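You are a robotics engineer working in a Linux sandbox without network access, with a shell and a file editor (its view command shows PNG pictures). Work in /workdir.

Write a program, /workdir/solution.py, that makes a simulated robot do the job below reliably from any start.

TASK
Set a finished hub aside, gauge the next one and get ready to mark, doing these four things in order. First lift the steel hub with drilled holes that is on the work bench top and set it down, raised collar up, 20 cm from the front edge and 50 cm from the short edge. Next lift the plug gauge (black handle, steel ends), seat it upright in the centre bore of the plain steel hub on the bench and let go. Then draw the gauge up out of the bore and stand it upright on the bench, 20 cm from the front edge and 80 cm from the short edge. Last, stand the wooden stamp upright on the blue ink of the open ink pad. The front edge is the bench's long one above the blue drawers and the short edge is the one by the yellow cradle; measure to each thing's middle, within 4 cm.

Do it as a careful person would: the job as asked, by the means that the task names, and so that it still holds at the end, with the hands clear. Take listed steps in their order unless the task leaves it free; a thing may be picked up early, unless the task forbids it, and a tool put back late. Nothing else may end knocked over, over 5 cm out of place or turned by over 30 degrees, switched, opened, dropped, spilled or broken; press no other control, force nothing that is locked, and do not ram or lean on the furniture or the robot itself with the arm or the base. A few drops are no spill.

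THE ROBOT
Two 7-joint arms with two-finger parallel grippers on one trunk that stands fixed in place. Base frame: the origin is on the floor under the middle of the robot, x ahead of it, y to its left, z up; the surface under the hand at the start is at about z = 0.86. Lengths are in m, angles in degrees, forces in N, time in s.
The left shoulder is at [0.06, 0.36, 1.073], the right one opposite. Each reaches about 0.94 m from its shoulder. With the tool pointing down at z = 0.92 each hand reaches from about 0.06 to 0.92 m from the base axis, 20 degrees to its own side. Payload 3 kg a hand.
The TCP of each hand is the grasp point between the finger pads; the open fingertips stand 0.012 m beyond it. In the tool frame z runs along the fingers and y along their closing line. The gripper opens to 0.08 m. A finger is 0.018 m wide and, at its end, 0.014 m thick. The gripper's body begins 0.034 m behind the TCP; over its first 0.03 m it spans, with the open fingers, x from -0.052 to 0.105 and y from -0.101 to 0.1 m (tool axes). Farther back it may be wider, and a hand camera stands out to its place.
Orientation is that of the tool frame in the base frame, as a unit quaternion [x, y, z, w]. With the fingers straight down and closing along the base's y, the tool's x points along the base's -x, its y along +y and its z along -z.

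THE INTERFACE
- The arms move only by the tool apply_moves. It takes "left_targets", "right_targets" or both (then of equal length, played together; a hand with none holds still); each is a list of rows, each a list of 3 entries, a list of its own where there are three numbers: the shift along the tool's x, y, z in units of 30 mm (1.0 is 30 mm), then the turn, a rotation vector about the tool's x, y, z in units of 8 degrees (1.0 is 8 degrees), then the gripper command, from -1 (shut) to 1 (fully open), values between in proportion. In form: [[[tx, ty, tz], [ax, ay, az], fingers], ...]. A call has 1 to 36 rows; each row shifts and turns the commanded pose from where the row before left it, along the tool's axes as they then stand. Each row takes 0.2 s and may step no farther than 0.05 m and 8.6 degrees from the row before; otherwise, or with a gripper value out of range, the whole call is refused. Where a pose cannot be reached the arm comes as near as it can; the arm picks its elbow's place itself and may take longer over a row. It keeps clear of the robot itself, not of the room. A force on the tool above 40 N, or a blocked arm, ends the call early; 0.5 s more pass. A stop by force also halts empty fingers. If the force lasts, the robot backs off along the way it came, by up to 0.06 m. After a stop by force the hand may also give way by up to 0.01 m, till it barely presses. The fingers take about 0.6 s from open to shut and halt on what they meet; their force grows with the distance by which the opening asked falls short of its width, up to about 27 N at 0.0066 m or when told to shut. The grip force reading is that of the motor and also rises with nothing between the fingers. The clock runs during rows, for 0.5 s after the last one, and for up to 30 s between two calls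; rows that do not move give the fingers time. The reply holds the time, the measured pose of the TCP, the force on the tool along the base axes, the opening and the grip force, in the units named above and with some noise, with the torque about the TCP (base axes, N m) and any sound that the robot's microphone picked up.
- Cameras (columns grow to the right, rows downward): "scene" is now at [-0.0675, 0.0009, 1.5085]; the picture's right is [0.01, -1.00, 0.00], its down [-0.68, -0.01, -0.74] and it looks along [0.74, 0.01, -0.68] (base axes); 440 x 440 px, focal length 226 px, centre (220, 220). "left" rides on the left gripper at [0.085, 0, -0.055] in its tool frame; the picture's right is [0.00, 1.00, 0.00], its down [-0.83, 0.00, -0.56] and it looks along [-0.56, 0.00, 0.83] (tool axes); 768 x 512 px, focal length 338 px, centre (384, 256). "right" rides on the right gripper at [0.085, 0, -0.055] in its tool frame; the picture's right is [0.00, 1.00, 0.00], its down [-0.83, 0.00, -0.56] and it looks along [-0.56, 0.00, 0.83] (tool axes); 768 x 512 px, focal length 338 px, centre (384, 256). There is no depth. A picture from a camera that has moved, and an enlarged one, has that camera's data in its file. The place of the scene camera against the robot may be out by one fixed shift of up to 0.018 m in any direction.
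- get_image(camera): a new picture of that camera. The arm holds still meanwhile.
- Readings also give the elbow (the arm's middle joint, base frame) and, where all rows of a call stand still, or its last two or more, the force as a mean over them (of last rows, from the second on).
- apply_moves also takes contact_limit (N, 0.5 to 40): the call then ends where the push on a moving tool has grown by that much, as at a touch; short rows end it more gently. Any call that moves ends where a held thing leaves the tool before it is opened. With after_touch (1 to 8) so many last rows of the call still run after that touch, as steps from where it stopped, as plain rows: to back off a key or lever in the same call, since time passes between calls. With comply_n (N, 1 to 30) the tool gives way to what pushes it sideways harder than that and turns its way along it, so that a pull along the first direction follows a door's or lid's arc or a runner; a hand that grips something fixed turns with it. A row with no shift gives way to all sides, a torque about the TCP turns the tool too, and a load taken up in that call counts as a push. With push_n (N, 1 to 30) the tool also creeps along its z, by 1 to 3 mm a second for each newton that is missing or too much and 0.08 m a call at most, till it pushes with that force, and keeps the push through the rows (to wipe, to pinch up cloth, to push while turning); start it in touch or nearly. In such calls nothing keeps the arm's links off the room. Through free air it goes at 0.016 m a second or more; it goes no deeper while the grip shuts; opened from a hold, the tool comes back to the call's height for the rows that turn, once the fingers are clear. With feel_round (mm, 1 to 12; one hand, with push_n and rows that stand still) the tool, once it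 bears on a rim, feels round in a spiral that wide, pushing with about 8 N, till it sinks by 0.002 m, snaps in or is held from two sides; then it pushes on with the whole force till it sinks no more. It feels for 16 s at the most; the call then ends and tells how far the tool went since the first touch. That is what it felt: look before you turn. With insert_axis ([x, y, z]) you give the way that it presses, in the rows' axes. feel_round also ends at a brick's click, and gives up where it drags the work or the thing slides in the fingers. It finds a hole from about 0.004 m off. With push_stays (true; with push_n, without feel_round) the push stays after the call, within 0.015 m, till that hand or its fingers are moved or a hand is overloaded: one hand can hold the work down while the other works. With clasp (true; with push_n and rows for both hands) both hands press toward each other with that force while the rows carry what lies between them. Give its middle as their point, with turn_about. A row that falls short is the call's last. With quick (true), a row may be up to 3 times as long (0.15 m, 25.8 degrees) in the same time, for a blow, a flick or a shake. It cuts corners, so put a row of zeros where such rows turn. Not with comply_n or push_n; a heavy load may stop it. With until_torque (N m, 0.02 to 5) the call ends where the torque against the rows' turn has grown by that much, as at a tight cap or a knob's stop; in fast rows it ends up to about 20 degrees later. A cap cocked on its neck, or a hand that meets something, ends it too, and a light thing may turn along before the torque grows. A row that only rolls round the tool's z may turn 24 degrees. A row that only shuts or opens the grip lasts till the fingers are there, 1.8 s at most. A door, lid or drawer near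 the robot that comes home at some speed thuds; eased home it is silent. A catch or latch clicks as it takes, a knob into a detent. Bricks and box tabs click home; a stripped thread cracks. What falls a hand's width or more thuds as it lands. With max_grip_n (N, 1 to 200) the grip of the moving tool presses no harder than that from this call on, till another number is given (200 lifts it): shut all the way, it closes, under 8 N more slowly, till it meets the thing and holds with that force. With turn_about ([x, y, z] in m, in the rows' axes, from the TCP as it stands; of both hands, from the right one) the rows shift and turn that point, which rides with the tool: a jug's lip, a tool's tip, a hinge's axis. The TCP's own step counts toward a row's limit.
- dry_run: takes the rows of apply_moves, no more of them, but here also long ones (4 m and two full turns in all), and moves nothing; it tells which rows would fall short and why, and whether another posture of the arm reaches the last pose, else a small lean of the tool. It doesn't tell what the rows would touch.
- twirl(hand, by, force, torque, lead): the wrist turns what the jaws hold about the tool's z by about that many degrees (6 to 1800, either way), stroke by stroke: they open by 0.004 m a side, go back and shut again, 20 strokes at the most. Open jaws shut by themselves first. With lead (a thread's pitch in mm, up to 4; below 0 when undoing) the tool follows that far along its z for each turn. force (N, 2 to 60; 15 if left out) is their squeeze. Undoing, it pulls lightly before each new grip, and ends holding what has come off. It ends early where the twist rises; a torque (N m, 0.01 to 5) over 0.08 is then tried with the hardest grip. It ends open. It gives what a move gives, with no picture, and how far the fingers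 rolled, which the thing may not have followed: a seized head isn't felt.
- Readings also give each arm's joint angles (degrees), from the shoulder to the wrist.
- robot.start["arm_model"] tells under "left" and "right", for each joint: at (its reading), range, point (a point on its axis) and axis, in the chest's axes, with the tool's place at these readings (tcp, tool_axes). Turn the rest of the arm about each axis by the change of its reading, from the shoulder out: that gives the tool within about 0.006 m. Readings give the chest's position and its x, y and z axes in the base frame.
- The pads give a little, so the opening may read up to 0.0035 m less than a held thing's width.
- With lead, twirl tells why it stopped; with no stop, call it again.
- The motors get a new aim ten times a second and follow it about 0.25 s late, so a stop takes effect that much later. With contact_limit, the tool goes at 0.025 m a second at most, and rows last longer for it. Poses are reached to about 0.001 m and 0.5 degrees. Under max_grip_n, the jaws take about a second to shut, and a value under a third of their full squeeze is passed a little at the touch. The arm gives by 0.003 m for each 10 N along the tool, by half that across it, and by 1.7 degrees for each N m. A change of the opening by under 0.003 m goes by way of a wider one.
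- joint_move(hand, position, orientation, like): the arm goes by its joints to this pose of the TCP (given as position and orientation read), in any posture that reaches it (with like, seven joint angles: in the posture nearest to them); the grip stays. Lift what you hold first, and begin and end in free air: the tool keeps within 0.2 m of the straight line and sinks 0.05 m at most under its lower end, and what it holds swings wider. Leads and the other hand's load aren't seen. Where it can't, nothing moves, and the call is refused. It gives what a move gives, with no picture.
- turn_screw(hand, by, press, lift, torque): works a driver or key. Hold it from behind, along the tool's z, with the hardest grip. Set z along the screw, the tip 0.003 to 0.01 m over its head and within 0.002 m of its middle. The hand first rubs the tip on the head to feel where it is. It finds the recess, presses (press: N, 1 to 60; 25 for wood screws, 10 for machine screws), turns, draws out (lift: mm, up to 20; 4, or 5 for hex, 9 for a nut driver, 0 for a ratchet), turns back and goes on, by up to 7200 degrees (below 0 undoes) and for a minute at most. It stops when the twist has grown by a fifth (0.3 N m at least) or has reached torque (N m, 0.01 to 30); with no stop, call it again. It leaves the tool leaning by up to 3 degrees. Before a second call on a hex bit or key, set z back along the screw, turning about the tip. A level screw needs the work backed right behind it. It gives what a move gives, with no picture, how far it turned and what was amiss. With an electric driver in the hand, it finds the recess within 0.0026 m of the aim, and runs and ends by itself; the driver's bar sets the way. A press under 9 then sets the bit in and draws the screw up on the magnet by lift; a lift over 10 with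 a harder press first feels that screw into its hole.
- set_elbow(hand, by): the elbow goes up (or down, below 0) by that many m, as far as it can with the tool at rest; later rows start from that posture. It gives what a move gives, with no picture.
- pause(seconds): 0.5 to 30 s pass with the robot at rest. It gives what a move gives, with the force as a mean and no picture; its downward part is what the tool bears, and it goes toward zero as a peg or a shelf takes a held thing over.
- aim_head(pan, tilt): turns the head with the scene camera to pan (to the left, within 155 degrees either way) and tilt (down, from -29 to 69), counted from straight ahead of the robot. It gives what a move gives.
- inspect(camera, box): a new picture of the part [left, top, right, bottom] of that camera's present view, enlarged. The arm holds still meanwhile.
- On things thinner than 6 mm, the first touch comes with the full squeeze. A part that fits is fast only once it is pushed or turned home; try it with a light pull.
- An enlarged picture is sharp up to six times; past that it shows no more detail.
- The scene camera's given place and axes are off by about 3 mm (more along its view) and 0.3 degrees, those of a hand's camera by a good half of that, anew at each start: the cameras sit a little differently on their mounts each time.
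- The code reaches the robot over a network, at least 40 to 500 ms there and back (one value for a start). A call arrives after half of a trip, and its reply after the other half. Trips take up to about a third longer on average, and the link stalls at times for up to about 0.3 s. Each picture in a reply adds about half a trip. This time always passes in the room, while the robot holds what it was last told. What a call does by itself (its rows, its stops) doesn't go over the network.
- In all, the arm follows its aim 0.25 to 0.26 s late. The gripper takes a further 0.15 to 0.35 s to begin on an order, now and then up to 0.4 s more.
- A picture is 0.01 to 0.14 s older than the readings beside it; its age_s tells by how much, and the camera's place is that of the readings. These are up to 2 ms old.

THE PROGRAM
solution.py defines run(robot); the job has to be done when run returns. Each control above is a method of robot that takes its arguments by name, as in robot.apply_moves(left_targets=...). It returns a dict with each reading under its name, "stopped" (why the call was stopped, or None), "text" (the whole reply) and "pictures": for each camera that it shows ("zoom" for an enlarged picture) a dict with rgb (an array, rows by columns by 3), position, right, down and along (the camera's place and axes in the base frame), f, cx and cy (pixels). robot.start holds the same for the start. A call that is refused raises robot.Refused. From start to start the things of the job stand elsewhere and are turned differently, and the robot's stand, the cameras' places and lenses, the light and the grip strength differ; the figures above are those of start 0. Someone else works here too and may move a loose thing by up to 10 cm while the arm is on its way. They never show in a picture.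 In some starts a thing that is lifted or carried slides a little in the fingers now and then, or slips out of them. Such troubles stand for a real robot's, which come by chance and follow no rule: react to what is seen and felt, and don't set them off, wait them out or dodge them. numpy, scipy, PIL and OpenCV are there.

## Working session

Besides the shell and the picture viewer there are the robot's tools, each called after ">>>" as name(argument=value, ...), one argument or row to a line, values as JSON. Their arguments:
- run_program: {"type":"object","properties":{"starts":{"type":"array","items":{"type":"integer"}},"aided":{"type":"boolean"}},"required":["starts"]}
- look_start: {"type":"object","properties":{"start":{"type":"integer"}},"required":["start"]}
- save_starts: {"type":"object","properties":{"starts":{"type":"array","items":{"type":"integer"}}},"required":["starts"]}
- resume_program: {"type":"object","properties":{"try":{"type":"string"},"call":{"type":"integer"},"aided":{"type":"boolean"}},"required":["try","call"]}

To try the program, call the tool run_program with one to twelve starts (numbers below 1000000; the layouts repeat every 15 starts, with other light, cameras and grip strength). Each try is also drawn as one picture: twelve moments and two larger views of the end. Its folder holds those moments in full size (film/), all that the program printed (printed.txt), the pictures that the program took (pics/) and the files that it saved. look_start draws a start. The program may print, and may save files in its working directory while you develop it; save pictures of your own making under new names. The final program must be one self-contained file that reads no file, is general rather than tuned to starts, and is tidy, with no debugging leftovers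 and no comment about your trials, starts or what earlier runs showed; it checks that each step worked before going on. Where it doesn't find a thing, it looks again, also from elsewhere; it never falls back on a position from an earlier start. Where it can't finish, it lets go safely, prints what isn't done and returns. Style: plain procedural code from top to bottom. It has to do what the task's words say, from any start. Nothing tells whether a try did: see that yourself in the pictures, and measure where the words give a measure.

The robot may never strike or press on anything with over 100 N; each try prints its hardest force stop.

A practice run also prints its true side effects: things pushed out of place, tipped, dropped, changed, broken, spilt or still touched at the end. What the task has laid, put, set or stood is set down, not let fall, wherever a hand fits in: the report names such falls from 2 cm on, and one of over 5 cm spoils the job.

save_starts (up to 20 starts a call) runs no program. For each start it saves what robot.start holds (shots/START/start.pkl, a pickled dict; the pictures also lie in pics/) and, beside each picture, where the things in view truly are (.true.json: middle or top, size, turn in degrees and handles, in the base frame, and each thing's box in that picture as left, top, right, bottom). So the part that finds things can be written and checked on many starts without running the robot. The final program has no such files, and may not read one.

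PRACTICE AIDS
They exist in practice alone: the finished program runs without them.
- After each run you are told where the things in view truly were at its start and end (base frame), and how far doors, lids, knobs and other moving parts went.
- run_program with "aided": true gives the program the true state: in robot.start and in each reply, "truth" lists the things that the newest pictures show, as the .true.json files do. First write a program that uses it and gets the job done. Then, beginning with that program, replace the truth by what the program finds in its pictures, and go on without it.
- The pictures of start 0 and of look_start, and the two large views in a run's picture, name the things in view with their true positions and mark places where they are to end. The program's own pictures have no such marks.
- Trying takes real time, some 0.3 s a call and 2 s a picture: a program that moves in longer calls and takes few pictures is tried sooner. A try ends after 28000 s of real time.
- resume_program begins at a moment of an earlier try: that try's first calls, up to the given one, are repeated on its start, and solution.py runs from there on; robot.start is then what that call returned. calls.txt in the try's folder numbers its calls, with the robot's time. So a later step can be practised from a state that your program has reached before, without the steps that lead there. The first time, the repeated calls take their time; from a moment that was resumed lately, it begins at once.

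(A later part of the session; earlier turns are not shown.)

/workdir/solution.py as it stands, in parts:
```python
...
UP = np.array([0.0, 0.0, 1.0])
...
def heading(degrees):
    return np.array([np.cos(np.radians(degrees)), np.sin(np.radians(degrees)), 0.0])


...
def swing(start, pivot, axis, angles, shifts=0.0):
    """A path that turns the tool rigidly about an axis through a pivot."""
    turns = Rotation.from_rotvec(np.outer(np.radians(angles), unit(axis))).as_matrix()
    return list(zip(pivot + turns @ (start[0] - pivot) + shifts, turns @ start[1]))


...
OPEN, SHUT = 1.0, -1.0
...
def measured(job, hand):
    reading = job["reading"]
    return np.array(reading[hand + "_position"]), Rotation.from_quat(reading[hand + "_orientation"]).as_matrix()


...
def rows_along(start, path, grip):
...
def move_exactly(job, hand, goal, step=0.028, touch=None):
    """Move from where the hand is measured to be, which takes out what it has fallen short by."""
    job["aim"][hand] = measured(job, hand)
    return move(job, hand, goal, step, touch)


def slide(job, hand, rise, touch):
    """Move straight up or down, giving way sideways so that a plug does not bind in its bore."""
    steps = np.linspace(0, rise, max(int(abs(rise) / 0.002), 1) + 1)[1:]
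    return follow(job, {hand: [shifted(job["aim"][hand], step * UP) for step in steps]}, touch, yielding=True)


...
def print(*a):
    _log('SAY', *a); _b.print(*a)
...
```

```bash
cd /workdir; cut -c1-170 runs/026_start2/log.txt | head -130
```

```text
SURVEY {'drilled hub': ([0.657, 0.221], 1.0, 0.45), 'plain hub': ([0.651, -0.141], 1.0, 0.48), 'gauge': ([0.885, -0.098], 1.0, np.float64(1.33)), 'stamp': ([0.337, -0.239
PLAN drilled hub left cost 1.5 lean 0 cam 167 q[ 10  25   3 113  -2  42   1]
   #14 t=46.2 r n=16  [ 378.3 -561.3 1251. ] F[-0.1  0.4 -0.5] gap 80.2 N0  
   #15 t=50.8 l n=20  [658.4 221.9 971.9] F[-0.2 -0.7 -1.1] gap 80.0 N0  
  SEE v09 drilled hub [0.6572 0.2223 0.86  ] moved 1.2 score 0.49 err [ 0.2 -0.7]
   #17 t=53.0 l n=5  [656.4 221.2 926.8] F[ 0.9  1.2 -0.7] gap 80.0 N0  
  SEE v10 drilled hub [0.6573 0.2227 0.86  ] moved 0.4 score 0.37 err [ 0.3 -0.3]
   #19 t=55.4 l n=1  [656.4 221.2 927. ] F[-0.2 -0.2  0.1] gap 0.3 N28  
   #20 t=58.0 l n=8 8 [656.5 222.  888. ] F[-1.5 -0.1 -0.3] gap 0.3 N28  
   #21 t=63.6 l n=1  [657.2 222.8 888.9] F[-0.1  0.6  2.4] gap 14.4 N0  
   #22 t=66.6 l n=12  [656.8 223.2 930. ] F[ -0.7   0.5 -29.3] gap 14.4 N0  
   #23 t=67.7 l n=0  [656.7 223.7 930. ] F[  0.    0.2 -29.7] gap 14.4 N0  
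   #25 t=72.1 l n=16  [418.5 316.8 933. ] F[ -1.   -0.4 -29.6] gap 14.4 N0  
   #26 t=73.1 l n=2  [418.5 316.5 932.7] F[  0.    0.  -29.5] gap 14.4 N0  
   #27 t=76.6 l n=15 22 [421.7 316.8 888.9] F[-8.   0.9 -5.3] gap 14.0 N0 STOP stopped in row 12 (left hand): the force on the tool passed its limit at 40 N (the readings
SAY Trying to set the drilled hub aside: stopped in row 12 (left hand): the force on the tool passed its limit at 40 N (the readings are from after the stop); the command
   #28 t=78.5 l n=36 22 [422.1 316.8 888.9] F[-7.2  1.  -4.8] gap 14.0 N0 TOUCH7 
   #29 t=80.4 l n=1  [421.5 317.2 888.9] F[-1.7  0.  -0.1] gap 0.1 N32  
   #30 t=81.4 l n=2  [421.5 317.2 888.9] F[ 0.4 -0.1  0.1] gap 0.1 N32  
   #31 t=84.2 l n=11  [421.3 316.8 983.7] F[-0.6  0.3  1. ] gap 0.1 N32  
   #32 t=85.8 l n=1  [421.3 316.8 983.8] F[0.  0.1 0.1] gap 79.7 N0  
   #33 t=89.8 l n=17  [ 381.2  560.7 1248.4] F[-0.1 -0.8  0.4] gap 79.7 N0  
      TRUTH drilled steel hub ([0.657, 0.223, 0.877], 36.0, 0) -> ([0.422, 0.317, 0.877], 37.0, 0)
SURVEY {'drilled hub': ([0.423, 0.315], 1.0, 0.65), 'plain hub': ([0.651, -0.141], 1.0, 0.47), 'gauge': ([0.885, -0.098], 1.0, np.float64(1.34)), 'stamp': ([0.337, -0.239
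PLAN drilled hub right cost 0.0 lean 0 cam -118 q[ 41  58  35  64 -32  67  13]
   #47 t=133.3 l n=12  [ 380.8  560.6 1249.1] F[-0.1  1.2 -0.3] gap 79.7 N0  
   #48 t=139.8 r n=29  [420.  313.2 971.4] F[ 0.6 -0.4  0.2] gap 80.2 N0  
  SEE v19 drilled hub [0.4218 0.3166 0.86  ] moved 1.7 score 0.45 err [-0.2 -0.4]
   #50 t=142.0 r n=5  [422.7 318.7 926.6] F[-0.6  0.4 -1.2] gap 80.2 N0  
  SEE v20 drilled hub [0.4222 0.3164 0.86  ] moved 0.4 score 0.34 err [ 0.2 -0.6]
   #52 t=144.2 r n=1  [422.7 318.6 926.6] F[ 0.  -0.1  0.1] gap 0.0 N20  
   #53 t=146.8 r n=8 8 [421.6 316.1 890.5] F[0.4 0.3 0.2] gap 0.0 N20  
   #54 t=152.4 r n=1  [421.7 316.2 890.5] F[0.1 0.1 0. ] gap 16.8 N0  
   #55 t=161.3 r n=12  [421.7 316.3 934.9] F[ -0.6  -0.2 -29. ] gap 16.8 N0  
   #56 t=162.4 r n=0  [420.8 315.9 933.8] F[  0.3   0.2 -29.7] gap 16.8 N0  
   #58 t=168.3 r n=3  [419.1 316.1 933.1] F[  0.6  -1.2 -28.6] gap 17.4 N0  
   #59 t=171.8 r n=2  [419.1 316.2 933.3] F[  0.    0.  -29.5] gap 17.4 N0  
   #60 t=176.5 r n=15 22 [419.5 315.9 890.6] F[-3.5 -8.7 10.9] gap 17.5 N0  
SAY Trying to set the drilled hub aside: nothing bears the drilled hub
   #61 t=178.4 r n=36 22 [420.4 317.7 890.5] F[-3.1 -6.1 -2.9] gap 16.7 N0 STOP stopped in row 7 (right hand): the force on the tool passed its limit at 40 N (the reading
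SAY While setting down: stopped in row 7 (right hand): the force on the tool passed its limit at 40 N (the readings are from after the stop); the commanded pose is now th
   #62 t=180.0 r n=1  [420.3 317.2 890.2] F[-0.4  0.1  0. ] gap 0.0 N29  
   #63 t=181.0 r n=2  [420.2 317.2 890. ] F[ 0.2 -0.1  0. ] gap 0.0 N29  
   #64 t=183.8 r n=11  [421.1 316.7 986.4] F[-0.2 -0.6 -0.2] gap 0.0 N29  
   #65 t=185.3 r n=1  [421.1 316.7 986.3] F[-0.2 -0.  -0. ] gap 79.8 N0  
   #66 t=193.1 r n=36  [ 380.9 -553.6 1251.4] F[ 0.3 -0.2 -0.2] gap 79.8 N0  
   #67 t=194.1 r n=2  [ 380.3 -562.2 1251.9] F[ 0.  -0.4  0. ] gap 79.8 N0  
SURVEY {'plain hub': ([0.651, -0.141], 1.0, 0.47), 'gauge': ([0.885, -0.098], 1.0, np.float64(1.33)), 'stamp': ([0.337, -0.239], 1.0, 0.98), 'ink': ([0.358, -0.372], 1.0,
      dry: right hand would fall short: row 13, 14, 15, 16, 17, 18, 19, 20, 21, 22, 23, 24, 25, 26, 27, 28, 29, 30, 31, 32, 33, 34 (row 13: the arm would meet the other a
      dry: right hand would fall short: row 13, 14, 15, 16, 17, 18, 19, 20, 21, 22, 23, 24, 25, 26, 27, 28, 29, 30, 31, 32, 33, 34 (row 13: the arm would meet the other a
      dry: right hand would fall short: row 13, 14, 15, 16, 17, 18, 19, 20, 21, 22, 23, 24, 25, 26, 27, 28, 29, 30, 31, 32, 33, 34 (row 13: the arm would meet the other a
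      dry: right hand would fall short: row 13, 14, 15, 16, 17, 18, 19, 20, 21, 22, 23, 24, 25, 26, 27, 28, 29, 30, 31, 32, 33, 34 (row 13: the arm would meet the other a
      dry: right hand would fall short: row 14, 15, 16, 17, 18, 19, 20, 21, 22, 23, 24, 25, 26, 27, 28, 29, 30, 31, 32, 33, 34 (row 14: the arm would meet the other arm; 
      dry: right hand would fall short: row 13, 14, 15, 16, 17, 18, 19, 20, 21, 22, 23, 24, 25, 26, 27, 28, 29, 30, 31, 32, 33, 34 (row 13: the arm would meet the other a
PLAN drilled hub left cost 2.9 lean 0 cam 173 q[ -4 -11  11 163   4  28  -3]
   #99 t=274.0 r n=12  [ 382.1 -560.1 1252.4] F[0.2 0.2 0.3] gap 79.8 N0  
   #100 t=278.3 l n=17  [420.5 317.8 967. ] F[-0.1  0.2 -0.3] gap 79.7 N0  
  SEE v37 drilled hub [0.4208 0.3177 0.86  ] moved 0.5 score 0.46 err [-0.2 -0.3]
   #102 t=280.2 l n=4  [421.4 318.4 926.2] F[-0.6  0.1  0.4] gap 79.7 N0  
  SEE v38 drilled hub [0.4202 0.3181 0.86  ] moved 0.6 score 0.35 err [-0.8  0.1]
   #104 t=282.2 l n=1  [421.4 318.3 926.2] F[-0.   0.2  0.1] gap 0.0 N28  
   #105 t=284.8 l n=8 8 [422.3 318.1 892.3] F[ 0.6 -0.3 -0.2] gap 0.0 N28  
   #106 t=290.4 l n=1  [422.1 318.  892.4] F[-0.2  0.  -0. ] gap 13.0 N0  
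   #107 t=294.2 l n=12  [422.  318.2 936.8] F[ -1.4   1.2 -28.5] gap 13.1 N0  
   #108 t=295.3 l n=0  [422.1 317.9 936.8] F[  0.   -0.1 -29.4] gap 13.1 N0  
   #110 t=300.6 l n=3  [421.3 316.1 936.6] F[  0.4   0.5 -29.4] gap 12.9 N0  
   #111 t=302.9 l n=2  [421.4 316.2 936.2] F[  0.   -0.1 -29.4] gap 12.9 N0  
   #112 t=306.7 l n=15 22 [423.6 316.  892.4] F[ 2.1  1.8 -1.6] gap 13.5 N0 TOUCH14 
   #113 t=307.9 l n=1  [421.6 315.7 892.5] F[1.6 0.2 0.1] gap 0.2 N32  
   #114 t=309.0 l n=2  [421.6 315.8 892.4] F[-0.1  0.   0. ] gap 0.2 N31  
   #115 t=311.8 l n=11  [421.  314.4 987.1] F[0.6 0.2 0.9] gap 0.2 N32  
   #116 t=313.2 l n=1  [421.1 314.4 987.1] F[ 0.  -0.1 -0. ] gap 80.3 N0  
      TRUTH drilled steel hub ([0.421, 0.318, 0.877], 38.0, 0) -> ([0.422, 0.316, 0.877], 37.0, 0)
  SEE v39 drilled hub [0.4227 0.3155 0.86  ] moved 2.7 score 0.52 err [ 0.7 -0.5]
PLAN gauge right cost 2.3 lean 30 cam -147 q[ 14  53   5  59   7  39 -21]
PLAN gauge right cost 2.3 lean 30 cam -147 q[ 14  53   5  59   7  39 -21]
   #120 t=323.4 l n=17  [ 378.2  559.8 1248.4] F[ 0.8  0.1 -0.1] gap 80.3 N0  
   #121 t=329.5 r n=27  [ 832.  -129.5 1099.7] F[-0.2 -0.1 -0.1] gap 79.8 N0  
  SEE v40 gauge [ 0.8867 -0.0992  0.86  ] moved 2.3 score 1.41 err [-1.3 -1.2]
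   #123 t=332.1 r n=6  [ 864.6 -114.  1032.5] F[0.2 0.8 0.5] gap 79.8 N0  
  SEE v41 gauge [ 0.8876 -0.0966  0.86  ] moved 2.7 score 1.32 err [-0.4  1.4]
   #125 t=336.6 r n=10 8 [887.9 -97.5 990.8] F[-0.3 -0.9 -0.4] gap 79.8 N0  
   #126 t=338.6 r n=1  [888.2 -97.9 990.9] F[ 0.3 -0.1  0.1] gap 45.8 N41  
   #128 t=342.3 r n=13  [ 742.  -126.8 1037.1] F[ 0.3 -0.2 -7.8] gap 45.8 N41  
   #129 t=345.3 r n=12  [ 649.5 -221.1 1036.1] F[ 0.8  1.1 -8.5] gap 45.8 N41  
      TRUTH bore plug gauge ([0.888, -0.098, 0.93], -170.0, 0) -> ([0.649, -0.221, 0.975], -170.0, 0)
  HELD v42 gauge shift [-1.5 -1.  -0.2] tilt 0.3 err [-0.8 -1.3  1.8] ([0.649, -0.221, 0.975], -170.0, 0)
  SEE v42 plain hub [ 0.652  -0.1413  0.86  ] moved 1.3 score 0.26 err [-1.  -1.3]
  BORE [ 653.  -139.4  860. ] err [-0.   0.6]
   #131 t=349.5 r n=2  [ 649.5 -221.  1036.1] F[ 0.6  0.1 -8.7] gap 45.8 N41  
   #132 t=353.7 r n=8 4 [ 653.7 -138.3 1031.6] F[-0.6  0.4 -7.7] gap 45.8 N41  
   #133 t=354.7 r n=2 4 [ 654.1 -139.2 1027.7] F[-0.5 -0.3 -7.7] gap 45.8 N41  
   #134 t=359.4 r n=21 10 [ 653.1 -139.6  991. ] F[-0.5 -1.1 -5.5] gap 45.8 N41 TOUCH21 
   #135 t=360.6 r n=1  [ 653.2 -139.7  991.2] F[-0.5 -0.4 -1.4] gap 79.8 N0  
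   #136 t=361.6 r n=2  [ 653.2 -139.7  991. ] F[-0.5  0.3 -0. ] gap 79.8 N0  
   #137 t=365.3 r n=15  [ 601.2 -173.8 1112.9] F[-0.1 -0.2  0.1] gap 79.8 N0  
      TRUTH bore plug gauge ([0.649, -0.221, 0.975], -170.0, 0) -> ([0.653, -0.14, 0.93], -170.0, 0)
  SEE v43 gauge [ 0.6536 -0.1397  0.86  ] moved 0.7 score 1.40 err [0.6 0.3]
PLAN gauge right cost 0.0 lean 20 cam -160 q[  2  13  18 122  -9  26   6]
   #140 t=372.9 r n=11  [ 618.6 -152.8 1089.7] F[-0.5  0.6  0.4] gap 79.8 N0  
  SEE v44 gauge [ 0.6519 -0.1404  0.86  ] moved 1.9 score 1.45 err [-1.1 -0.4]
   #142 t=375.1 r n=5  [ 634.5 -146.  1035.1] F[ 0.7 -1.   0.7] gap 79.8 N0  
  SEE v45 gauge [ 0.6534 -0.1394  0.86  ] moved 1.8 score 1.43 err [0.4 0.6]
   #144 t=378.8 r n=10 8 [ 655.3 -139.7  989.3] F[-0.5  0.1 -1.4] gap 79.8 N0  
   #145 t=380.8 r n=1  [ 655.4 -139.4  989.4] F[0.4 0.1 0.1] gap 45.9 N41  
   #146 t=386.0 r n=23 20 [ 655.4 -139.4 1035.7] F[ 0.  -0.3 -7.9] gap 45.9 N40  
      TRUTH bore plug gauge ([0.653, -0.14, 0.93], -170.0, 0) -> ([0.651, -0.14, 0.976], -170.0, 2)
  HELD v46 gauge shift [-0.4  0.1  0. ] tilt 2.0 err [0.7 0.1 0.6] ([0.651, -0.14, 0.976], -170.0, 2)
   #148 t=390.3 r n=2  [ 652.1 -137.9 1036.1] F[-1.  -0.6 -8.1] gap 45.9 N41  
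   #150 t=395.4 r n=20  [ 423.3   17.3 1013.9] F[ 0.2 -0.3 -7.7] gap 45.9 N41  
      TRUTH bore plug gauge ([0.651, -0.14, 0.976], -170.0, 2) -> ([0.422, 0.016, 0.955], -170.0, 0)
  HELD v47 gauge shift [-0.1  0.4 -0. ] tilt 0.1 err [-0.2  0.4 -0.1] ([0.422, 0.016, 0.955], -170.0, 0)
   #152 t=399.3 r n=2  [ 422.6   17.3 1014. ] F[-0.3  0.1 -7.6] gap 45.9 N41  
   #153 t=401.5 r n=9 5 [422.5  17.4 989.5] F[ 0.   0.7 -6.4] gap 45.9 N41 TOUCH6 
   #154 t=402.8 r n=1  [422.5  17.4 989.6] F[ 0.1 -0.2 -1.2] gap 80.0 N0  
   #155 t=403.8 r n=2  [422.4  17.4 989.5] F[-0.1 -0.   0.1] gap 80.0 N0  
   #156 t=407.2 r n=14  [ 388.     5.4 1105.6] F[-0.2 -0.2  0.1] gap 80.0 N0  
      TRUTH bore plug gauge ([0.422, 0.016, 0.955], -170.0, 0) -> ([0.421, 0.017, 0.93], -170.0, 0)
  SEE v48 gauge [0.4197 0.0164 0.86  ] moved 0.5 score 1.49 err [-1.3 -0.6]
      dry: left hand would fall short: row 10, 11, 12, 13, 14, 15, 16, 17, 18, 19, 20, 21, 22, 23, 24, 25, 26, 27, 28, 29, 30, 31, 32, 33, 34 (row 10: the arm would meet 
      dry: left hand would fall short: row 9, 10, 11, 12, 13, 14, 15, 16, 17, 18, 19, 20, 21, 22, 23, 24, 25, 26, 27, 28, 29, 30, 31, 32, 33, 34 (row 9: the arm would mee
      dry: left hand would fall short: row 10, 11, 12, 13, 14, 15, 16, 17, 18, 19, 20, 21, 22, 23, 24, 25, 26, 27, 28, 29, 30, 31, 32, 33, 34 (row 10: the arm would meet 
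      dry: left hand would fall short: row 9, 10, 11, 12, 13, 14, 15, 16, 17, 18, 19, 20, 21, 22, 23, 24, 25, 26, 27, 28, 29, 30, 31, 32, 33, 34 (row 9: the arm would mee
      dry: left hand would fall short: row 9, 10, 11, 12, 13, 14, 15, 16, 17, 18, 19, 20, 21, 22, 23, 24, 25, 26, 27, 28, 29, 30, 31, 32, 33, 34 (row 9: the arm would mee
      dry: left hand would fall short: row 10, 11, 12, 13, 14, 15, 16, 17, 18, 19, 20, 21, 22, 23, 24, 25, 26, 27, 28, 29, 30, 31, 32, 33, 34 (row 10: the arm would meet 
PLAN stamp right cost 7.7 lean 30 cam -51 q[  53  -26  -46  165   11   48 -125]
   #165 t=418.3 r n=36  [ 375.8 -287.9 1069.8] F[-0.5 -0.4 -0.1] gap 80.0 N0  
   #166 t=419.5 r n=3  [ 375.3 -287.7 1027. ] F[0.3 0.1 0. ] gap 80.0 N0  
  SEE v49 stamp [ 0.3386 -0.2401  0.86  ] moved 1.7 score 0.93 err [ 0.6 -0.1]
   #168 t=422.1 r n=6  [ 355.2 -260.4  966.8] F[ 0.2 -0.7 -0.5] gap 80.0 N0  
```

```bash
cd /workdir && cut -c1-170 runs/026_start4/log.txt | sed -n '16,110p'
```

```text
   #28 t=84.8 l n=15 22 [471.3 269.2 890.1] F[-3.6  0.8 -6. ] gap 15.0 N0 TOUCH14 
   #29 t=86.4 l n=1  [469.9 269.1 889.9] F[-0.6 -0.2 -0.2] gap 0.1 N19  
   #30 t=87.4 l n=2  [469.8 269.1 889.8] F[0.5 0.1 0.2] gap 0.1 N19  
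   #31 t=90.2 l n=11  [470.2 268.  986.2] F[-0.4 -0.6  0.7] gap 0.1 N19  
   #32 t=91.8 l n=1  [470.2 268.1 986.2] F[0.1 0.2 0.1] gap 80.1 N0  
      TRUTH drilled steel hub ([0.715, 0.107, 0.877], -144.0, 0) -> ([0.471, 0.269, 0.877], -143.0, 0)
  SEE v11 drilled hub [0.471  0.2695 0.86  ] moved 1.1 score 0.48 err [0.  0.5]
PLAN gauge right cost 0.0 lean 20 cam -136 q[ 24  17  21 117 -12  28   8]
PLAN gauge right cost 0.0 lean 20 cam -136 q[ 24  17  21 117 -12  28   8]
   #36 t=127.4 l n=19  [ 380.7  558.4 1250.6] F[-0.1 -0.1  0. ] gap 80.1 N0  
   #37 t=133.8 r n=29  [ 503.9   73.2 1090.9] F[-0.1 -0.6 -0.5] gap 79.9 N0  
  SEE v12 gauge [0.5277 0.0977 0.86  ] moved 2.3 score 1.38 err [-1.3 -1.3]
   #39 t=136.3 r n=5  [ 515.7   87.  1034. ] F[ 0.  -0.1  0.1] gap 79.9 N0  
  SEE v13 gauge [0.53   0.0978 0.86  ] moved 2.3 score 1.32 err [ 1.  -1.2]
   #41 t=140.1 r n=10 8 [530.2  96.5 988.7] F[ 0.4 -0.3 -0.4] gap 79.9 N0  
   #42 t=141.8 r n=1  [529.7  97.  989. ] F[-0.2  0.5  0. ] gap 46.2 N24  
   #44 t=147.3 r n=20  [ 663.1 -174.9 1036.7] F[-0.4  0.  -7.4] gap 45.9 N24  
   #45 t=149.1 r n=6  [ 631.7 -223.2 1036.4] F[-0.3  0.3 -6.3] gap 45.9 N24  
      TRUTH bore plug gauge ([0.529, 0.099, 0.93], 7.0, 0) -> ([0.633, -0.223, 0.977], 7.0, 0)
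  HELD v14 gauge shift [-0.6 -0.4  0. ] tilt 1.3 err [-0.5  0.7 -0.4] ([0.633, -0.223, 0.977], 7.0, 0)
  SEE v14 plain hub [ 0.6987 -0.2481  0.86  ] moved 1.2 score 0.33 err [-1.3 -1.1]
  BORE [ 699.9 -247.3  860. ] err [-0.1 -0.3]
   #47 t=153.4 r n=2  [ 630. -225. 1036.] F[ 0.6  0.5 -7.6] gap 45.9 N24  
   #48 t=157.2 r n=8 4 [ 699.4 -249.3 1029.5] F[ 0.  -0.2 -7.3] gap 45.9 N24  
   #49 t=158.2 r n=2 4 [ 696.9 -249.8 1027.4] F[-0.4  1.3 -8. ] gap 45.9 N24  
   #50 t=160.7 r n=22 10 [ 697.5 -249.1 1015.9] F[ 0.5 -0.7 -5.9] gap 45.9 N24 TOUCH10 
   #51 t=162.3 r n=16 14 [ 697.4 -249.4 1015. ] F[-0.7 -0.7 -5.1] gap 45.9 N24 TOUCH6 
   #52 t=164.6 r n=16 18 [ 698.6 -248.2 1010.5] F[ 0.2 -0.1 -7.4] gap 45.9 N24 TOUCH9 
      TRUTH bore plug gauge ([0.633, -0.223, 0.977], 7.0, 0) -> ([0.7, -0.247, 0.951], 7.0, 1)
  HELD v15 gauge shift [ 0.3 -2.8  0.3] tilt 1.3 err [ 0.2 -0.8  0.4] ([0.7, -0.247, 0.951], 7.0, 1)
   #54 t=169.7 r n=12 20 [ 698.6 -248.7 1037.6] F[-0.8  0.4 -7.9] gap 45.9 N23  
      TRUTH bore plug gauge ([0.7, -0.247, 0.951], 7.0, 1) -> ([0.7, -0.248, 0.978], 7.0, 1)
  HELD v16 gauge shift [-0.4  2.1 -0.2] tilt 0.4 err [0.3 0.8 0.3] ([0.7, -0.248, 0.978], 7.0, 1)
   #56 t=172.7 r n=2  [ 698.3 -249.5 1035.9] F[-0.4 -0.1 -8.1] gap 45.9 N24  
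   #57 t=173.7 r n=2 4 [ 699.1 -249.5 1028.7] F[-0.2 -0.4 -6.6] gap 45.9 N24  
   #58 t=174.8 r n=2 4 [ 700.9 -249.3 1027.8] F[ 0.2 -0.1 -8.3] gap 45.9 N24  
   #59 t=176.5 r n=22 10 [ 700.9 -248.5 1023.1] F[-0.1 -0.3 -3.9] gap 45.9 N24 TOUCH6 
   #60 t=177.9 r n=4  [ 701.7 -249.2 1035.1] F[-0.7 -0.3 -9.2] gap 45.9 N24  
   #61 t=179.1 r n=2 4 [ 696.8 -248.3 1029.2] F[-0.1  0.  -7.8] gap 45.9 N24  
   #62 t=180.2 r n=2 4 [ 695.9 -248.  1027.3] F[-0.5  0.  -8.2] gap 45.9 N24  
   #63 t=181.9 r n=22 10 [ 696.3 -247.4 1023.5] F[ 1.  -0.7 -4.9] gap 45.9 N24 TOUCH6 
   #64 t=183.3 r n=4  [ 694.7 -248.1 1035.7] F[ 0.3 -0.4 -7.5] gap 45.9 N24  
   #65 t=184.4 r n=2 4 [ 697.4 -251.  1029.5] F[-1.2  0.3 -7.4] gap 45.9 N24  
   #66 t=185.4 r n=2 4 [ 695.8 -251.9 1027.7] F[ 0.3 -0.6 -8.1] gap 45.9 N24  
   #67 t=187.1 r n=21 10 [ 695.9 -251.2 1023.6] F[-0.7  0.8 -4.1] gap 45.9 N24 TOUCH6 
   #68 t=188.6 r n=4  [ 696.8 -251.9 1035.1] F[-0.6  0.8 -7.7] gap 45.9 N24  
   #69 t=190.8 r n=8  [ 628.6 -224.3 1035.7] F[-0.1 -0.1 -6.9] gap 45.9 N24  
      TRUTH bore plug gauge ([0.7, -0.248, 0.978], 7.0, 1) -> ([0.63, -0.223, 0.976], 7.0, 1)
  HELD v17 gauge shift [-1.5 -0.9  0. ] tilt 0.9 err [-0.4  0.3  0.7] ([0.63, -0.223, 0.976], 7.0, 1)
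  SEE v17 plain hub [ 0.6987 -0.2478  0.86  ] moved 0.3 score 0.32 err [-1.3 -0.8]
  BORE [ 700.7 -247.2  860. ] err [ 0.7 -0.2]
   #71 t=194.7 r n=2  [ 626.8 -225.5 1035.7] F[ 0.5 -1.3 -7.2] gap 45.9 N24  
   #72 t=198.6 r n=8 4 [ 698.2 -250.3 1028.4] F[ 0.8  0.1 -7.9] gap 45.9 N24  
   #73 t=199.6 r n=2 4 [ 698.6 -250.3 1026.8] F[ 0.7  0.1 -7.9] gap 45.9 N24  
   #74 t=202.1 r n=21 10 [ 698.2 -249.7 1014.7] F[-0.6  0.9 -4.5] gap 45.9 N23 TOUCH10 
   #75 t=203.8 r n=15 14 [ 698.2 -249.3 1013. ] F[ 0.6  1.2 -5.2] gap 45.9 N23 TOUCH6 
   #76 t=205.7 r n=15 18 [ 698.4 -249.2 1011.8] F[-0.2 -0.4 -5.8] gap 45.9 N24 TOUCH7 
      TRUTH bore plug gauge ([0.63, -0.223, 0.976], 7.0, 1) -> ([0.699, -0.248, 0.952], 7.0, 1)
  HELD v18 gauge shift [-2.1 -3.7  0.5] tilt 1.2 err [ 0.4 -0.3  1.3] ([0.699, -0.248, 0.952], 7.0, 1)
   #78 t=211.3 r n=11 20 [ 698.3 -250.  1035.7] F[-0.4  0.7 -7.9] gap 45.9 N24  
      TRUTH bore plug gauge ([0.699, -0.248, 0.952], 7.0, 1) -> ([0.699, -0.249, 0.976], 7.0, 1)
  HELD v19 gauge shift [-1.4  0.3 -0.4] tilt 1.3 err [0.5 0.3 0.6] ([0.699, -0.249, 0.976], 7.0, 1)
   #80 t=214.5 r n=2  [ 696.4 -252.  1035. ] F[-0.2 -0.2 -8.1] gap 45.9 N24  
   #81 t=215.6 r n=2 4 [ 699.8 -249.3 1030.4] F[ 0.7  0.3 -7.9] gap 45.9 N24  
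   #82 t=216.6 r n=2 4 [ 698.3 -246.1 1025.2] F[-0.6 -0.3 -8.8] gap 45.9 N24  
   #83 t=218.1 r n=22 10 [ 699.  -245.8 1023.4] F[-0.1 -0.7 -3.8] gap 45.9 N24 TOUCH5 
   #84 t=219.5 r n=4  [ 699.1 -246.1 1035.4] F[-0.3  0.3 -8.4] gap 45.9 N24  
   #85 t=220.6 r n=2 4 [ 696.8 -248.8 1029.4] F[-0.5  0.3 -8.1] gap 45.9 N24  
   #86 t=221.7 r n=2 4 [ 696.6 -249.5 1025.9] F[ 0.6 -0.1 -7.7] gap 45.9 N24  
   #87 t=224.1 r n=22 10 [ 696.5 -250.1 1015.7] F[ 0.2  0.  -3.9] gap 45.9 N23 TOUCH9 
   #88 t=225.7 r n=16 14 [ 696.7 -250.  1015.6] F[ 0.9 -0.2 -4.8] gap 45.9 N24 TOUCH5 
   #89 t=227.5 r n=16 18 [ 696.4 -249.7 1015.3] F[-0.2  0.1 -5. ] gap 45.9 N24 TOUCH7 
      TRUTH bore plug gauge ([0.699, -0.249, 0.976], 7.0, 1) -> ([0.698, -0.248, 0.956], 7.0, 2)
  HELD v20 gauge shift [ 0.2 -1.7  0. ] tilt 0.9 err [ 0.6 -0.8  0.4] ([0.698, -0.248, 0.956], 7.0, 2)
   #91 t=232.4 r n=10 20 [ 697.5 -249.9 1034.8] F[ 0.2  0.4 -7.2] gap 45.9 N24  
      TRUTH bore plug gauge ([0.698, -0.248, 0.956], 7.0, 2) -> ([0.699, -0.249, 0.975], 7.0, 1)
  HELD v21 gauge shift [-0.8  1.5 -0.4] tilt 0.1 err [0.5 0.9 0.6] ([0.699, -0.249, 0.975], 7.0, 1)
   #93 t=236.5 r n=2  [ 697.5 -249.4 1036.3] F[ 0.  -0.4 -8. ] gap 45.9 N24  
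   #94 t=237.5 r n=2 4 [ 699.5 -251.4 1030. ] F[-0.2  0.5 -8. ] gap 45.9 N24  
   #95 t=238.5 r n=2 4 [ 699.4 -251.1 1026.7] F[ 0.3  0.1 -7.7] gap 45.9 N24  
   #96 t=240.2 r n=22 10 [ 699.  -251.2 1023.7] F[-0.7  0.9 -5.3] gap 45.9 N24 TOUCH6 
   #97 t=241.6 r n=4  [ 699.2 -250.7 1036.4] F[ 0.8 -0.1 -7.7] gap 45.9 N24  
   #98 t=243.8 r n=8  [ 715.3 -322.2 1035.6] F[ 0.  -0.7 -8.6] gap 45.9 N24  
      TRUTH bore plug gauge ([0.699, -0.249, 0.975], 7.0, 1) -> ([0.717, -0.321, 0.976], 7.0, 1)
  HELD v22 gauge shift [-0.2 -1.2  0. ] tilt 0.5 err [-0.   0.2  0.3] ([0.717, -0.321, 0.976], 7.0, 1)
  SEE v22 plain hub [ 0.6991 -0.2481  0.86  ] moved 0.5 score 0.25 err [-0.9 -1.1]
  BORE [ 700.  -246.1  860. ] err [0.  0.9]
   #100 t=247.9 r n=2  [ 715.7 -322.7 1035.1] F[ 0.2  0.8 -7.9] gap 45.9 N24  
   #101 t=251.8 r n=8 4 [ 696.3 -248.9 1030.7] F[ 1.5 -0.2 -7.8] gap 45.9 N24  
   #102 t=252.8 r n=2 4 [ 698.2 -247.6 1025.9] F[-0.1 -0.6 -7.5] gap 45.9 N23  
   #103 t=255.4 r n=22 10 [ 697.9 -248.3 1012.1] F[ 0.5 -0.2 -3.9] gap 45.9 N24 TOUCH11 
   #104 t=257.1 r n=14 14 [ 698.5 -248.3 1008.2] F[ 2.2  1.7 -7. ] gap 45.9 N24 TOUCH6 
   #105 t=259.1 r n=12 18 [ 698.6 -248.1 1007.8] F[ 1.3  0.8 -5.4] gap 45.9 N23 TOUCH7 
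      TRUTH bore plug gauge ([0.717, -0.321, 0.976], 7.0, 1) -> ([0.699, -0.247, 0.948], 6.0, 1)
  HELD v23 gauge shift [ 0.8 -1.4 -0.1] tilt 1.1 err [ 1.8 -0.3  0.6] ([0.699, -0.247, 0.948], 6.0, 1)
```

```bash
cd /workdir && for s in 1 3; do echo == $s; grep -A12 -m1 BORE runs/026_start$s/log.txt | cut -c1-150; tail -2 runs/026_start$s/log.txt; done; echo; tail -42 runs/026_start2/log.txt | cut -c1-150 | grep -v dry | tail -16; echo; grep -n 'SAY\|CPU\|END' runs/026_start4/log.txt | cut -c1-140;  grep -B3 -A8 -m1 'does not go into' runs/026_start4/log.txt | cut -c1-150
```

```text
== 1
  BORE [ 753.2 -223.8  860. ] err [0.2 0.2]
   #46 t=153.2 r n=2  [ 688.7 -177.  1031.9] F[ 0.2 -0.3 -8.8] gap 45.9 N21  
   #47 t=157.2 r n=8 4 [ 749.7 -224.8 1028.8] F[ 0.2 -0.4 -8.8] gap 45.9 N21  
   #48 t=158.2 r n=2 4 [ 750.2 -225.8 1024.8] F[ 0.2  0.1 -8.1] gap 45.9 N21  
   #49 t=163.2 r n=22 10 [ 751.7 -224.9  987.5] F[ 1.   0.4 -3.1] gap 45.9 N21 TOUCH22 
   #50 t=164.4 r n=1  [ 751.7 -224.9  987.7] F[-0.1 -0.1 -1. ] gap 80.0 N0  
   #51 t=165.5 r n=2  [ 751.6 -224.9  987.4] F[-0.1 -0.4  0.2] gap 80.0 N0  
   #52 t=168.9 r n=14  [ 716.5 -244.3 1106. ] F[-0.7 -0.2  0.4] gap 80.0 N0  
      TRUTH bore plug gauge ([0.692, -0.176, 0.975], -93.0, 0) -> ([0.753, -0.224, 0.93], -93.0, 0)
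  SEE v15 gauge [ 0.7515 -0.2238  0.86  ] moved 1.7 score 1.46 err [-1.5  0.2]
PLAN gauge right cost 0.0 lean 20 cam -169 q[  5  23   6 106  -5  31   3]
   #55 t=177.4 r n=12  [ 714.5 -231.4 1090.9] F[-0.4 -0.1 -0.3] gap 80.0 N0  
  SEE v16 gauge [ 0.7536 -0.2238  0.86  ] moved 2.1 score 1.45 err [0.6 0.2]
CPU 111
END t 250.0 calls 89 pics 24
== 3
  BORE [797.3 -14.  860. ] err [-0.7 -1. ]
   #45 t=128.4 l n=2  [ 798.4   61.5 1035.8] F[ 0.2  0.7 -7.8] gap 45.8 N34  
   #46 t=132.3 l n=8 4 [ 793.9  -12.3 1029.6] F[-0.7 -0.3 -7.1] gap 45.8 N34  
   #47 t=133.5 l n=2 4 [ 794.   -12.6 1027.4] F[ 0.4  0.4 -8.1] gap 45.8 N34  
   #48 t=136.3 l n=22 10 [ 794.3  -12.3 1012.4] F[ 1.   0.5 -3.7] gap 45.8 N34 TOUCH11 
   #49 t=138.4 l n=14 14 [ 794.4  -12.1 1011. ] F[ 0.2 -0.7 -3.8] gap 45.8 N34 TOUCH7 
   #50 t=141.9 l n=14 18 [796.1 -12.2 989. ] F[1.6 0.7 4.9] gap 45.8 N34  
   #51 t=144.2 l n=1  [796.2 -12.3 989. ] F[-0.5  0.4 -1.2] gap 80.0 N0  
   #52 t=145.4 l n=2  [796.2 -12.2 988.9] F[-0.3 -0.  -0.2] gap 80.0 N0  
   #53 t=149.0 l n=14  [ 761.9    3.4 1099.9] F[-1.  -0.2 -0.5] gap 80.0 N0  
      TRUTH bore plug gauge ([0.802, 0.06, 0.977], 108.0, 0) -> ([0.798, -0.013, 0.93], 109.0, 0)
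  SEE v15 gauge [ 0.7979 -0.0136  0.86  ] moved 0.7 score 1.50 err [-0.1 -0.6]
PLAN gauge left cost 0.0 lean 20 cam 153 q[ 20  48  11  66 -10  47   5]
CPU 89
END t 247.4 calls 91 pics 24

   #171 t=427.8 r n=1  [ 337.3 -240.4  917.1] F[-0.2 -0.3  0.1] gap 29.9 N41  
   #173 t=434.7 r n=30  [ 357.5 -374.   948. ] F[-0.6  0.  -1.6] gap 29.9 N41  
      TRUTH rubber stamp ([0.338, -0.24, 0.899], -26.0, 0) -> ([0.358, -0.374, 0.93], 63.0, 1)
  HELD v51 stamp shift [-15.2  -8.7  -6.3] tilt 7.9 err [-10.7  -5.7  -9. ] ([0.358, -0.374, 0.93], 63.0, 1)
  SEE v51 ink [ 0.3574 -0.3743  0.874 ] moved 2.5 score 0.68 err [ 1.4 -0.3]
   #175 t=437.1 r n=3  [ 364.1 -371.6  956.6] F[-0.1 -0.5  0.1] gap 29.9 N40  
   #176 t=439.1 r n=7 3 [ 365.6 -370.9  934.8] F[0.3 0.6 0.4] gap 29.9 N41 TOUCH6 
   #177 t=440.7 r n=1  [ 365.6 -371.7  934.8] F[0.  0.  0.2] gap 79.8 N0  
   #178 t=441.7 r n=2  [ 365.6 -371.7  934.8] F[-0.  -0.2  0.3] gap 79.8 N0  
   #179 t=445.1 r n=14  [ 397.6 -348.1 1053.2] F[-0.9  0.2 -0.2] gap 79.8 N0  
      TRUTH rubber stamp ([0.358, -0.374, 0.93], 63.0, 1) -> ([0.367, -0.369, 0.913], 63.0, 0)
   #181 t=453.9 r n=36  [ 385.1 -505.6 1224.4] F[ 0.7 -0.1 -1.1] gap 79.8 N0  
   #182 t=458.1 r n=18  [ 381.4 -560.3 1249.2] F[0.4 0.2 0.9] gap 79.8 N0  
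SAY All four steps are done.
CPU 204
END t 458.1 calls 182 pics 52

149:SAY Trying to seat the gauge in the plain hub: the gauge does not go into the bore
156:SAY Trying to seat the gauge in the plain hub: not found: gauge
159:SAY Trying to seat the gauge in the plain hub: not found: gauge
162:SAY Trying to seat the gauge in the plain hub: not found: gauge
172:SAY Trying to seat the gauge in the plain hub: the gauge is not in sight where it was
174:SAY Not done: seat the gauge in the plain hub; stand the gauge on the bench; stand the stamp on the ink
175:CPU 420
176:END t 735.8 calls 303 pics 123
   #138 t=311.5 r n=2 4 [ 702.8 -249.8 1027.5] F[-0.3 -0.3 -7.5] gap 45.9 N24  
   #139 t=313.1 r n=22 10 [ 702.8 -249.1 1023.9] F[-0.5 -0.2 -4.9] gap 45.9 N24 TOUCH6 
   #140 t=314.3 r n=3  [ 701.6 -251.5 1034.7] F[ 0.5 -1.  -7.1] gap 45.9 N23  
SAY Trying to seat the gauge in the plain hub: the gauge does not go into the bore
   #141 t=316.6 r n=36 5 [ 702.1 -249.7 1023.9] F[ 0.5 -1.1 -6.6] gap 45.9 N24 TOUCH8 
   #142 t=317.8 r n=1  [ 702.3 -249.9 1024.1] F[ 0.1 -0.1 -1.5] gap 80.0 N0  
   #143 t=318.8 r n=2  [ 702.2 -249.8 1023.8] F[-0.1  0.2 -0.1] gap 80.0 N0  
   #144 t=322.4 r n=15  [ 662.5 -287.7 1143.1] F[-0.5 -0.1  0. ] gap 80.0 N0  
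   #145 t=326.4 r n=17  [ 381.5 -562.5 1249.8] F[ 0.2 -0.7  1. ] gap 80.0 N0  
      TRUTH bore plug gauge ([0.717, -0.324, 0.976], 6.0, 1) -> ([0.685, -0.252, 0.957], -1.0, 15)
SAY Trying to seat the gauge in the plain hub: not found: gauge
   #182 t=419.9 l n=11  [ 381.9  556.1 1252. ] F[ 1.  -0.3 -0.4] gap 80.1 N0  
```

```bash
cd /workdir && cat > dev/exp8.py <<'EOF'

def run(robot):
    np.set_printoptions(suppress=True, precision=2, linewidth=200)
    h = "right"
    job = {"robot": robot, "reading": robot.start, "held": None, "things": {}, "grip": {"left": OPEN, "right": SHUT}}
    job["arms"] = {h: {"points": [np.array([0.06, -0.36, 1.07])], "middle_spin": 0.0}}
    job["aim"] = {h: measured(job, h)}
    p0, R0 = job["aim"][h]
    z0 = 0.989
    def state(tag):
        r = job["reading"]; p = measured(job, h)
        F = np.array(r.get(h + '_mean force', r[h + '_wrist_force']))
        print(f"  {tag} t {r['t']} xy {(p[0]-p0)[:2]*1000} left {(p[0][2]-z0)*1000:.1f} rot {Rotation.from_matrix(p[1] @ R0.T).as_rotvec(degrees=True)} F {F} M {np.array(r[h+'_moment'])}", (r['stopped'] or '')[:50])
    def raw(path, **k):
        job['reading'] = robot.apply_moves(right_targets=rows_along(job['aim'][h], path, SHUT), **k)
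        job['aim'][h] = measured(job, h)
    def back():
        slide(job, h, z0 + 0.047 - job['aim'][h][0][2], 25); state('out')
        move_exactly(job, h, (p0 + 0.004 * UP, R0), 0.01)
        move_exactly(job, h, (p0, R0), 0.01)
    def enter():
        slide(job, h, -0.042, 8); state('enter')
    def down():
        return (job['aim'][h][1].T @ -UP).tolist()
    for name in ('push6', 'push12', 'twist', 'wiggle', 'feel'):
        print(name)
        try:
            enter()
            a = job['aim'][h]; left = a[0][2] - z0
            if left > 0.004:
                job['reading'] = robot.pause(seconds=0.5); state('pause')
                if name.startswith('push'):
                    for i in range(2):
                        raw([job['aim'][h]] * 15, push_n=int(name[4:]), comply_n=1, insert_axis=down()); state('push')
                        if i == 0: print('    ', [l for l in job['reading']['text'].split('\n') if ': ' not in l[:22]])
                elif name == 'twist':
                    n = 20; run = np.arange(1, n + 1) / n
                    raw(swing(a, a[0], UP, 8 * np.sin(run * 4 * np.pi), -np.outer(run * (left + 0.004), UP)), comply_n=1, contact_limit=14); state('twist')
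                elif name == 'wiggle':
                    n = 30; run = np.arange(1, n + 1) / n
                    raw([(a[0] + 0.0015 * heading(i * 60) - r * (left + 0.004) * UP, a[1]) for i, r in enumerate(run)], contact_limit=16); state('wiggle')
                else:
                    raw([a] * 5, push_n=12, feel_round=2, insert_axis=down()); state('feel')
                    print('    ', [l for l in job['reading']['text'].split('\n') if ': ' not in l[:22]])
        except (Trouble, robot.Refused) as t:
            print('  trouble', t)
        back()
EOF
cat src/p[0-6]*.py dev/exp8.py > solution.py
```

```text
(no output)
```

>>> resume_program(
  try="026_start4",
  call=49,
  aided=true,
)

```text
start 4: the program crashed; ended at 215 s after 22 calls; force stops 0; side effects: bore plug gauge was let fall 2 cm into its place; picture: runs/027_start4/film.png
truly, at the start (base frame, m): drilled steel hub middle [0.715, 0.107, 0.877], turned -144.0 degrees; work bench top [0.69, -0.3, 0.86], turned -90.0 degrees; bore plug gauge middle [0.529, 0.099, 0.93], turned 7.0 degrees; hub bore top [0.7, -0.247, 0.86], turned -126.0 degrees; rubber stamp middle [0.421, -0.172, 0.899], turned 111.0 degrees; ink pad top [0.599, -0.42, 0.874], turned 156.0 degrees; ink pad middle [0.584, -0.453, 0.868], turned 156.0 degrees; plain steel hub middle [0.7, -0.247, 0.877], turned -86.0 degrees
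truly, at the end (base frame, m): drilled steel hub middle [0.471, 0.269, 0.877], turned -143.0 degrees; work bench top [0.69, -0.3, 0.86], turned -90.0 degrees; bore plug gauge middle [0.698, -0.249, 0.93], turned 4.0 degrees; hub bore top [0.698, -0.248, 0.86], turned -126.0 degrees; rubber stamp middle [0.421, -0.172, 0.899], turned 111.0 degrees; ink pad top [0.599, -0.42, 0.874], turned 156.0 degrees; plain steel hub middle [0.698, -0.248, 0.877], turned -86.0 degrees; ink pad middle [0.584, -0.453, 0.868], turned 156.0 degrees; small spray bottle trigger middle [0.911, -0.03, 1.04], turned to -0.0 degrees (shut 0.0, open 20.0); bolt middle [0.98, -0.31, 0.883], turned -2.0 degrees; bolt middle [0.98, -0.34, 0.883], turned 0.0 degrees; steel parts dish middle [0.98, -0.34, 0.881], turned -90.0 degrees; bolt middle [0.98, -0.37, 0.883], turned 2.0 degrees; small spray bottle middle [0.94, -0.04, 0.972], turned -20.0 degrees; sponge middle [0.97, -0.52, 0.876]
truly, parts that move: small spray bottle trigger turns from 0 (shut) to 20 (open) degrees: -0 at the start, -0 to -0 on the way, -0 at the end; left bench drawer slides from 0 (shut) to 340 (open) mm: 0 at the start, 0 to 0 on the way, 0 at the end; feeder index button slides from 0 (shut) to 4 (open) mm: -0 at the start, -0 to -0 on the way, -0 at the end
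0.05  0.05 -0.04] 
     ["right joints allow a turn about the tool's z of: [170.0, -210.0]"]
  push t 170.9 xy [ 0.5 -0.1] left 11.5 rot [-0.28  0.39 -0.03] F [ 0.4  -0.07 -2.51] M [-0.05  0.09 -0.06] 
  out t 174.9 xy [0.8 0.7] left 45.5 rot [-0.21  0.16  0.1 ] F [-0.9  0.1 -8.6] M [-0.03  0.01  0.01] 
push12
  enter t 182.0 xy [1.1 0.4] left -1.7 rot [-0.15  0.06 -0.01] F [ 0.5 -0.1 -5.5] M [ 0.06 -0.01  0.01] stopped in row 21 (right hand): the force on the t
  out t 187.4 xy [-0.8  0.2] left 46.8 rot [-0.83  0.56 -0.13] F [ 0.6  0.2 -7.3] M [-0.01  0.02  0.01] 
twist
  enter t 191.1 xy [-1.6  0.5] left 32.3 rot [ 0.12  0.05 -0.08] F [ 1.3 -0.3 -4.7] M [-0.06 -0.04  0.  ] stopped in row 6 (right hand): the force on the to
  pause t 192.2 xy [-1.3  0.2] left 32.3 rot [ 0.19  0.2  -0.06] F [ 0.23 -0.31 -5.36] M [-0.04  0.05  0.07] 
  twist t 193.8 xy [-0.3 -1.4] left 31.8 rot [1.2  0.07 5.44] F [ 0.4 -1.2 -5.2] M [-0.13  0.   -0.05] stopped in row 6 (right hand): the force on the to
  out t 195.8 xy [-0.5 -0.9] left 46.3 rot [ 0.82 -0.24  5.5 ] F [ 0.2 -0.3 -7.5] M [-0.05  0.02 -0.01] 
wiggle
  enter t 201.3 xy [ 0.4 -0.3] left 15.9 rot [0. 0. 0.] F [ 1.4 -0.1 -6. ] M [-0.08 -0.08 -0.07] stopped in row 14 (right hand): the force on the t
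  pause t 202.4 xy [ 0.4 -0.3] left 15.9 rot [0. 0. 0.] F [ 0.67  0.01 -6.91] M [-0.12  0.03 -0.04] 
  wiggle t 209.0 xy [ 0.7 -0.3] left -1.6 rot [ 0.12  0.05 -0.08] F [ 3.8  4.7 -1. ] M [-0.01  0.06 -0.1 ] 
  out t 214.4 xy [-4.2 -6.4] left 42.2 rot [-0.47  0.03  0.41] F [-1.8  2.3 -6.1] M [ 0.03 -0.05  0.  ] 
Traceback (most recent call last):
  File "solution.py", line 1244, in run
    back()
    ~~~~^^
  File "solution.py", line 1216, in back
    move_exactly(job, h, (p0 + 0.004 * UP, R0), 0.01)
    ~~~~~~~~~~~~^^^^^^^^^^^^^^^^^^^^^^^^^^^^^^^^^^^^^
  File "solution.py", line 983, in move_exactly
    return move(job, hand, goal, step, touch)
  File "solution.py", line 977, in move
    return follow(job, {hand: line(job["arms"][hand], job["aim"][hand], goal, step) + [goal]}, touch)
  File "solution.py", line 972, in follow
    raise Trouble(stopped or "a hand fell short of its pose")
<run_path>.Trouble: stopped in row 1 (right hand): the held thing left the tool; the commanded pose is now the measured one
```

```bash
cd /workdir; cat runs/027_start4/printed.txt | cut -c1-260
```

```text
push6
  enter t 162.6 xy [0. 0.] left 17.3 rot [-0.29  0.12 -0.02] F [-0.4  0.1 -4.4] M [-0.03 -0.05 -0.09] stopped in row 13 (right hand): the force on the t
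  pause t 163.7 xy [0.  0.1] left 17.3 rot [-0.29  0.12 -0.02] F [ 0.64 -0.24 -5.65] M [-0.06  0.   -0.04] 
  push t 167.3 xy [ 0.5 -0.1] left 14.3 rot [-0.23  0.27  0.  ] F [ 0.72 -0.09 -2.64] M [-0.05  0.05 -0.04] 
     ["right joints allow a turn about the tool's z of: [170.0, -210.0]"]
  push t 170.9 xy [ 0.5 -0.1] left 11.5 rot [-0.28  0.39 -0.03] F [ 0.4  -0.07 -2.51] M [-0.05  0.09 -0.06] 
  out t 174.9 xy [0.8 0.7] left 45.5 rot [-0.21  0.16  0.1 ] F [-0.9  0.1 -8.6] M [-0.03  0.01  0.01] 
push12
  enter t 182.0 xy [1.1 0.4] left -1.7 rot [-0.15  0.06 -0.01] F [ 0.5 -0.1 -5.5] M [ 0.06 -0.01  0.01] stopped in row 21 (right hand): the force on the t
  out t 187.4 xy [-0.8  0.2] left 46.8 rot [-0.83  0.56 -0.13] F [ 0.6  0.2 -7.3] M [-0.01  0.02  0.01] 
twist
  enter t 191.1 xy [-1.6  0.5] left 32.3 rot [ 0.12  0.05 -0.08] F [ 1.3 -0.3 -4.7] M [-0.06 -0.04  0.  ] stopped in row 6 (right hand): the force on the to
  pause t 192.2 xy [-1.3  0.2] left 32.3 rot [ 0.19  0.2  -0.06] F [ 0.23 -0.31 -5.36] M [-0.04  0.05  0.07] 
  twist t 193.8 xy [-0.3 -1.4] left 31.8 rot [1.2  0.07 5.44] F [ 0.4 -1.2 -5.2] M [-0.13  0.   -0.05] stopped in row 6 (right hand): the force on the to
  out t 195.8 xy [-0.5 -0.9] left 46.3 rot [ 0.82 -0.24  5.5 ] F [ 0.2 -0.3 -7.5] M [-0.05  0.02 -0.01] 
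wiggle
  enter t 201.3 xy [ 0.4 -0.3] left 15.9 rot [0. 0. 0.] F [ 1.4 -0.1 -6. ] M [-0.08 -0.08 -0.07] stopped in row 14 (right hand): the force on the t
  pause t 202.4 xy [ 0.4 -0.3] left 15.9 rot [0. 0. 0.] F [ 0.67  0.01 -6.91] M [-0.12  0.03 -0.04] 
  wiggle t 209.0 xy [ 0.7 -0.3] left -1.6 rot [ 0.12  0.05 -0.08] F [ 3.8  4.7 -1. ] M [-0.01  0.06 -0.1 ] 
  out t 214.4 xy [-4.2 -6.4] left 42.2 rot [-0.47  0.03  0.41] F [-1.8  2.3 -6.1] M [ 0.03 -0.05  0.  ] 
Traceback (most recent call last):
  File "solution.py", line 1244, in run
    back()
    ~~~~^^
  File "solution.py", line 1216, in back
    move_exactly(job, h, (p0 + 0.004 * UP, R0), 0.01)
    ~~~~~~~~~~~~^^^^^^^^^^^^^^^^^^^^^^^^^^^^^^^^^^^^^
  File "solution.py", line 983, in move_exactly
    return move(job, hand, goal, step, touch)
  File "solution.py", line 977, in move
    return follow(job, {hand: line(job["arms"][hand], job["aim"][hand], goal, step) + [goal]}, touch)
  File "solution.py", line 972, in follow
    raise Trouble(stopped or "a hand fell short of its pose")
<run_path>.Trouble: stopped in row 1 (right hand): the held thing left the tool; the commanded pose is now the measured one
```

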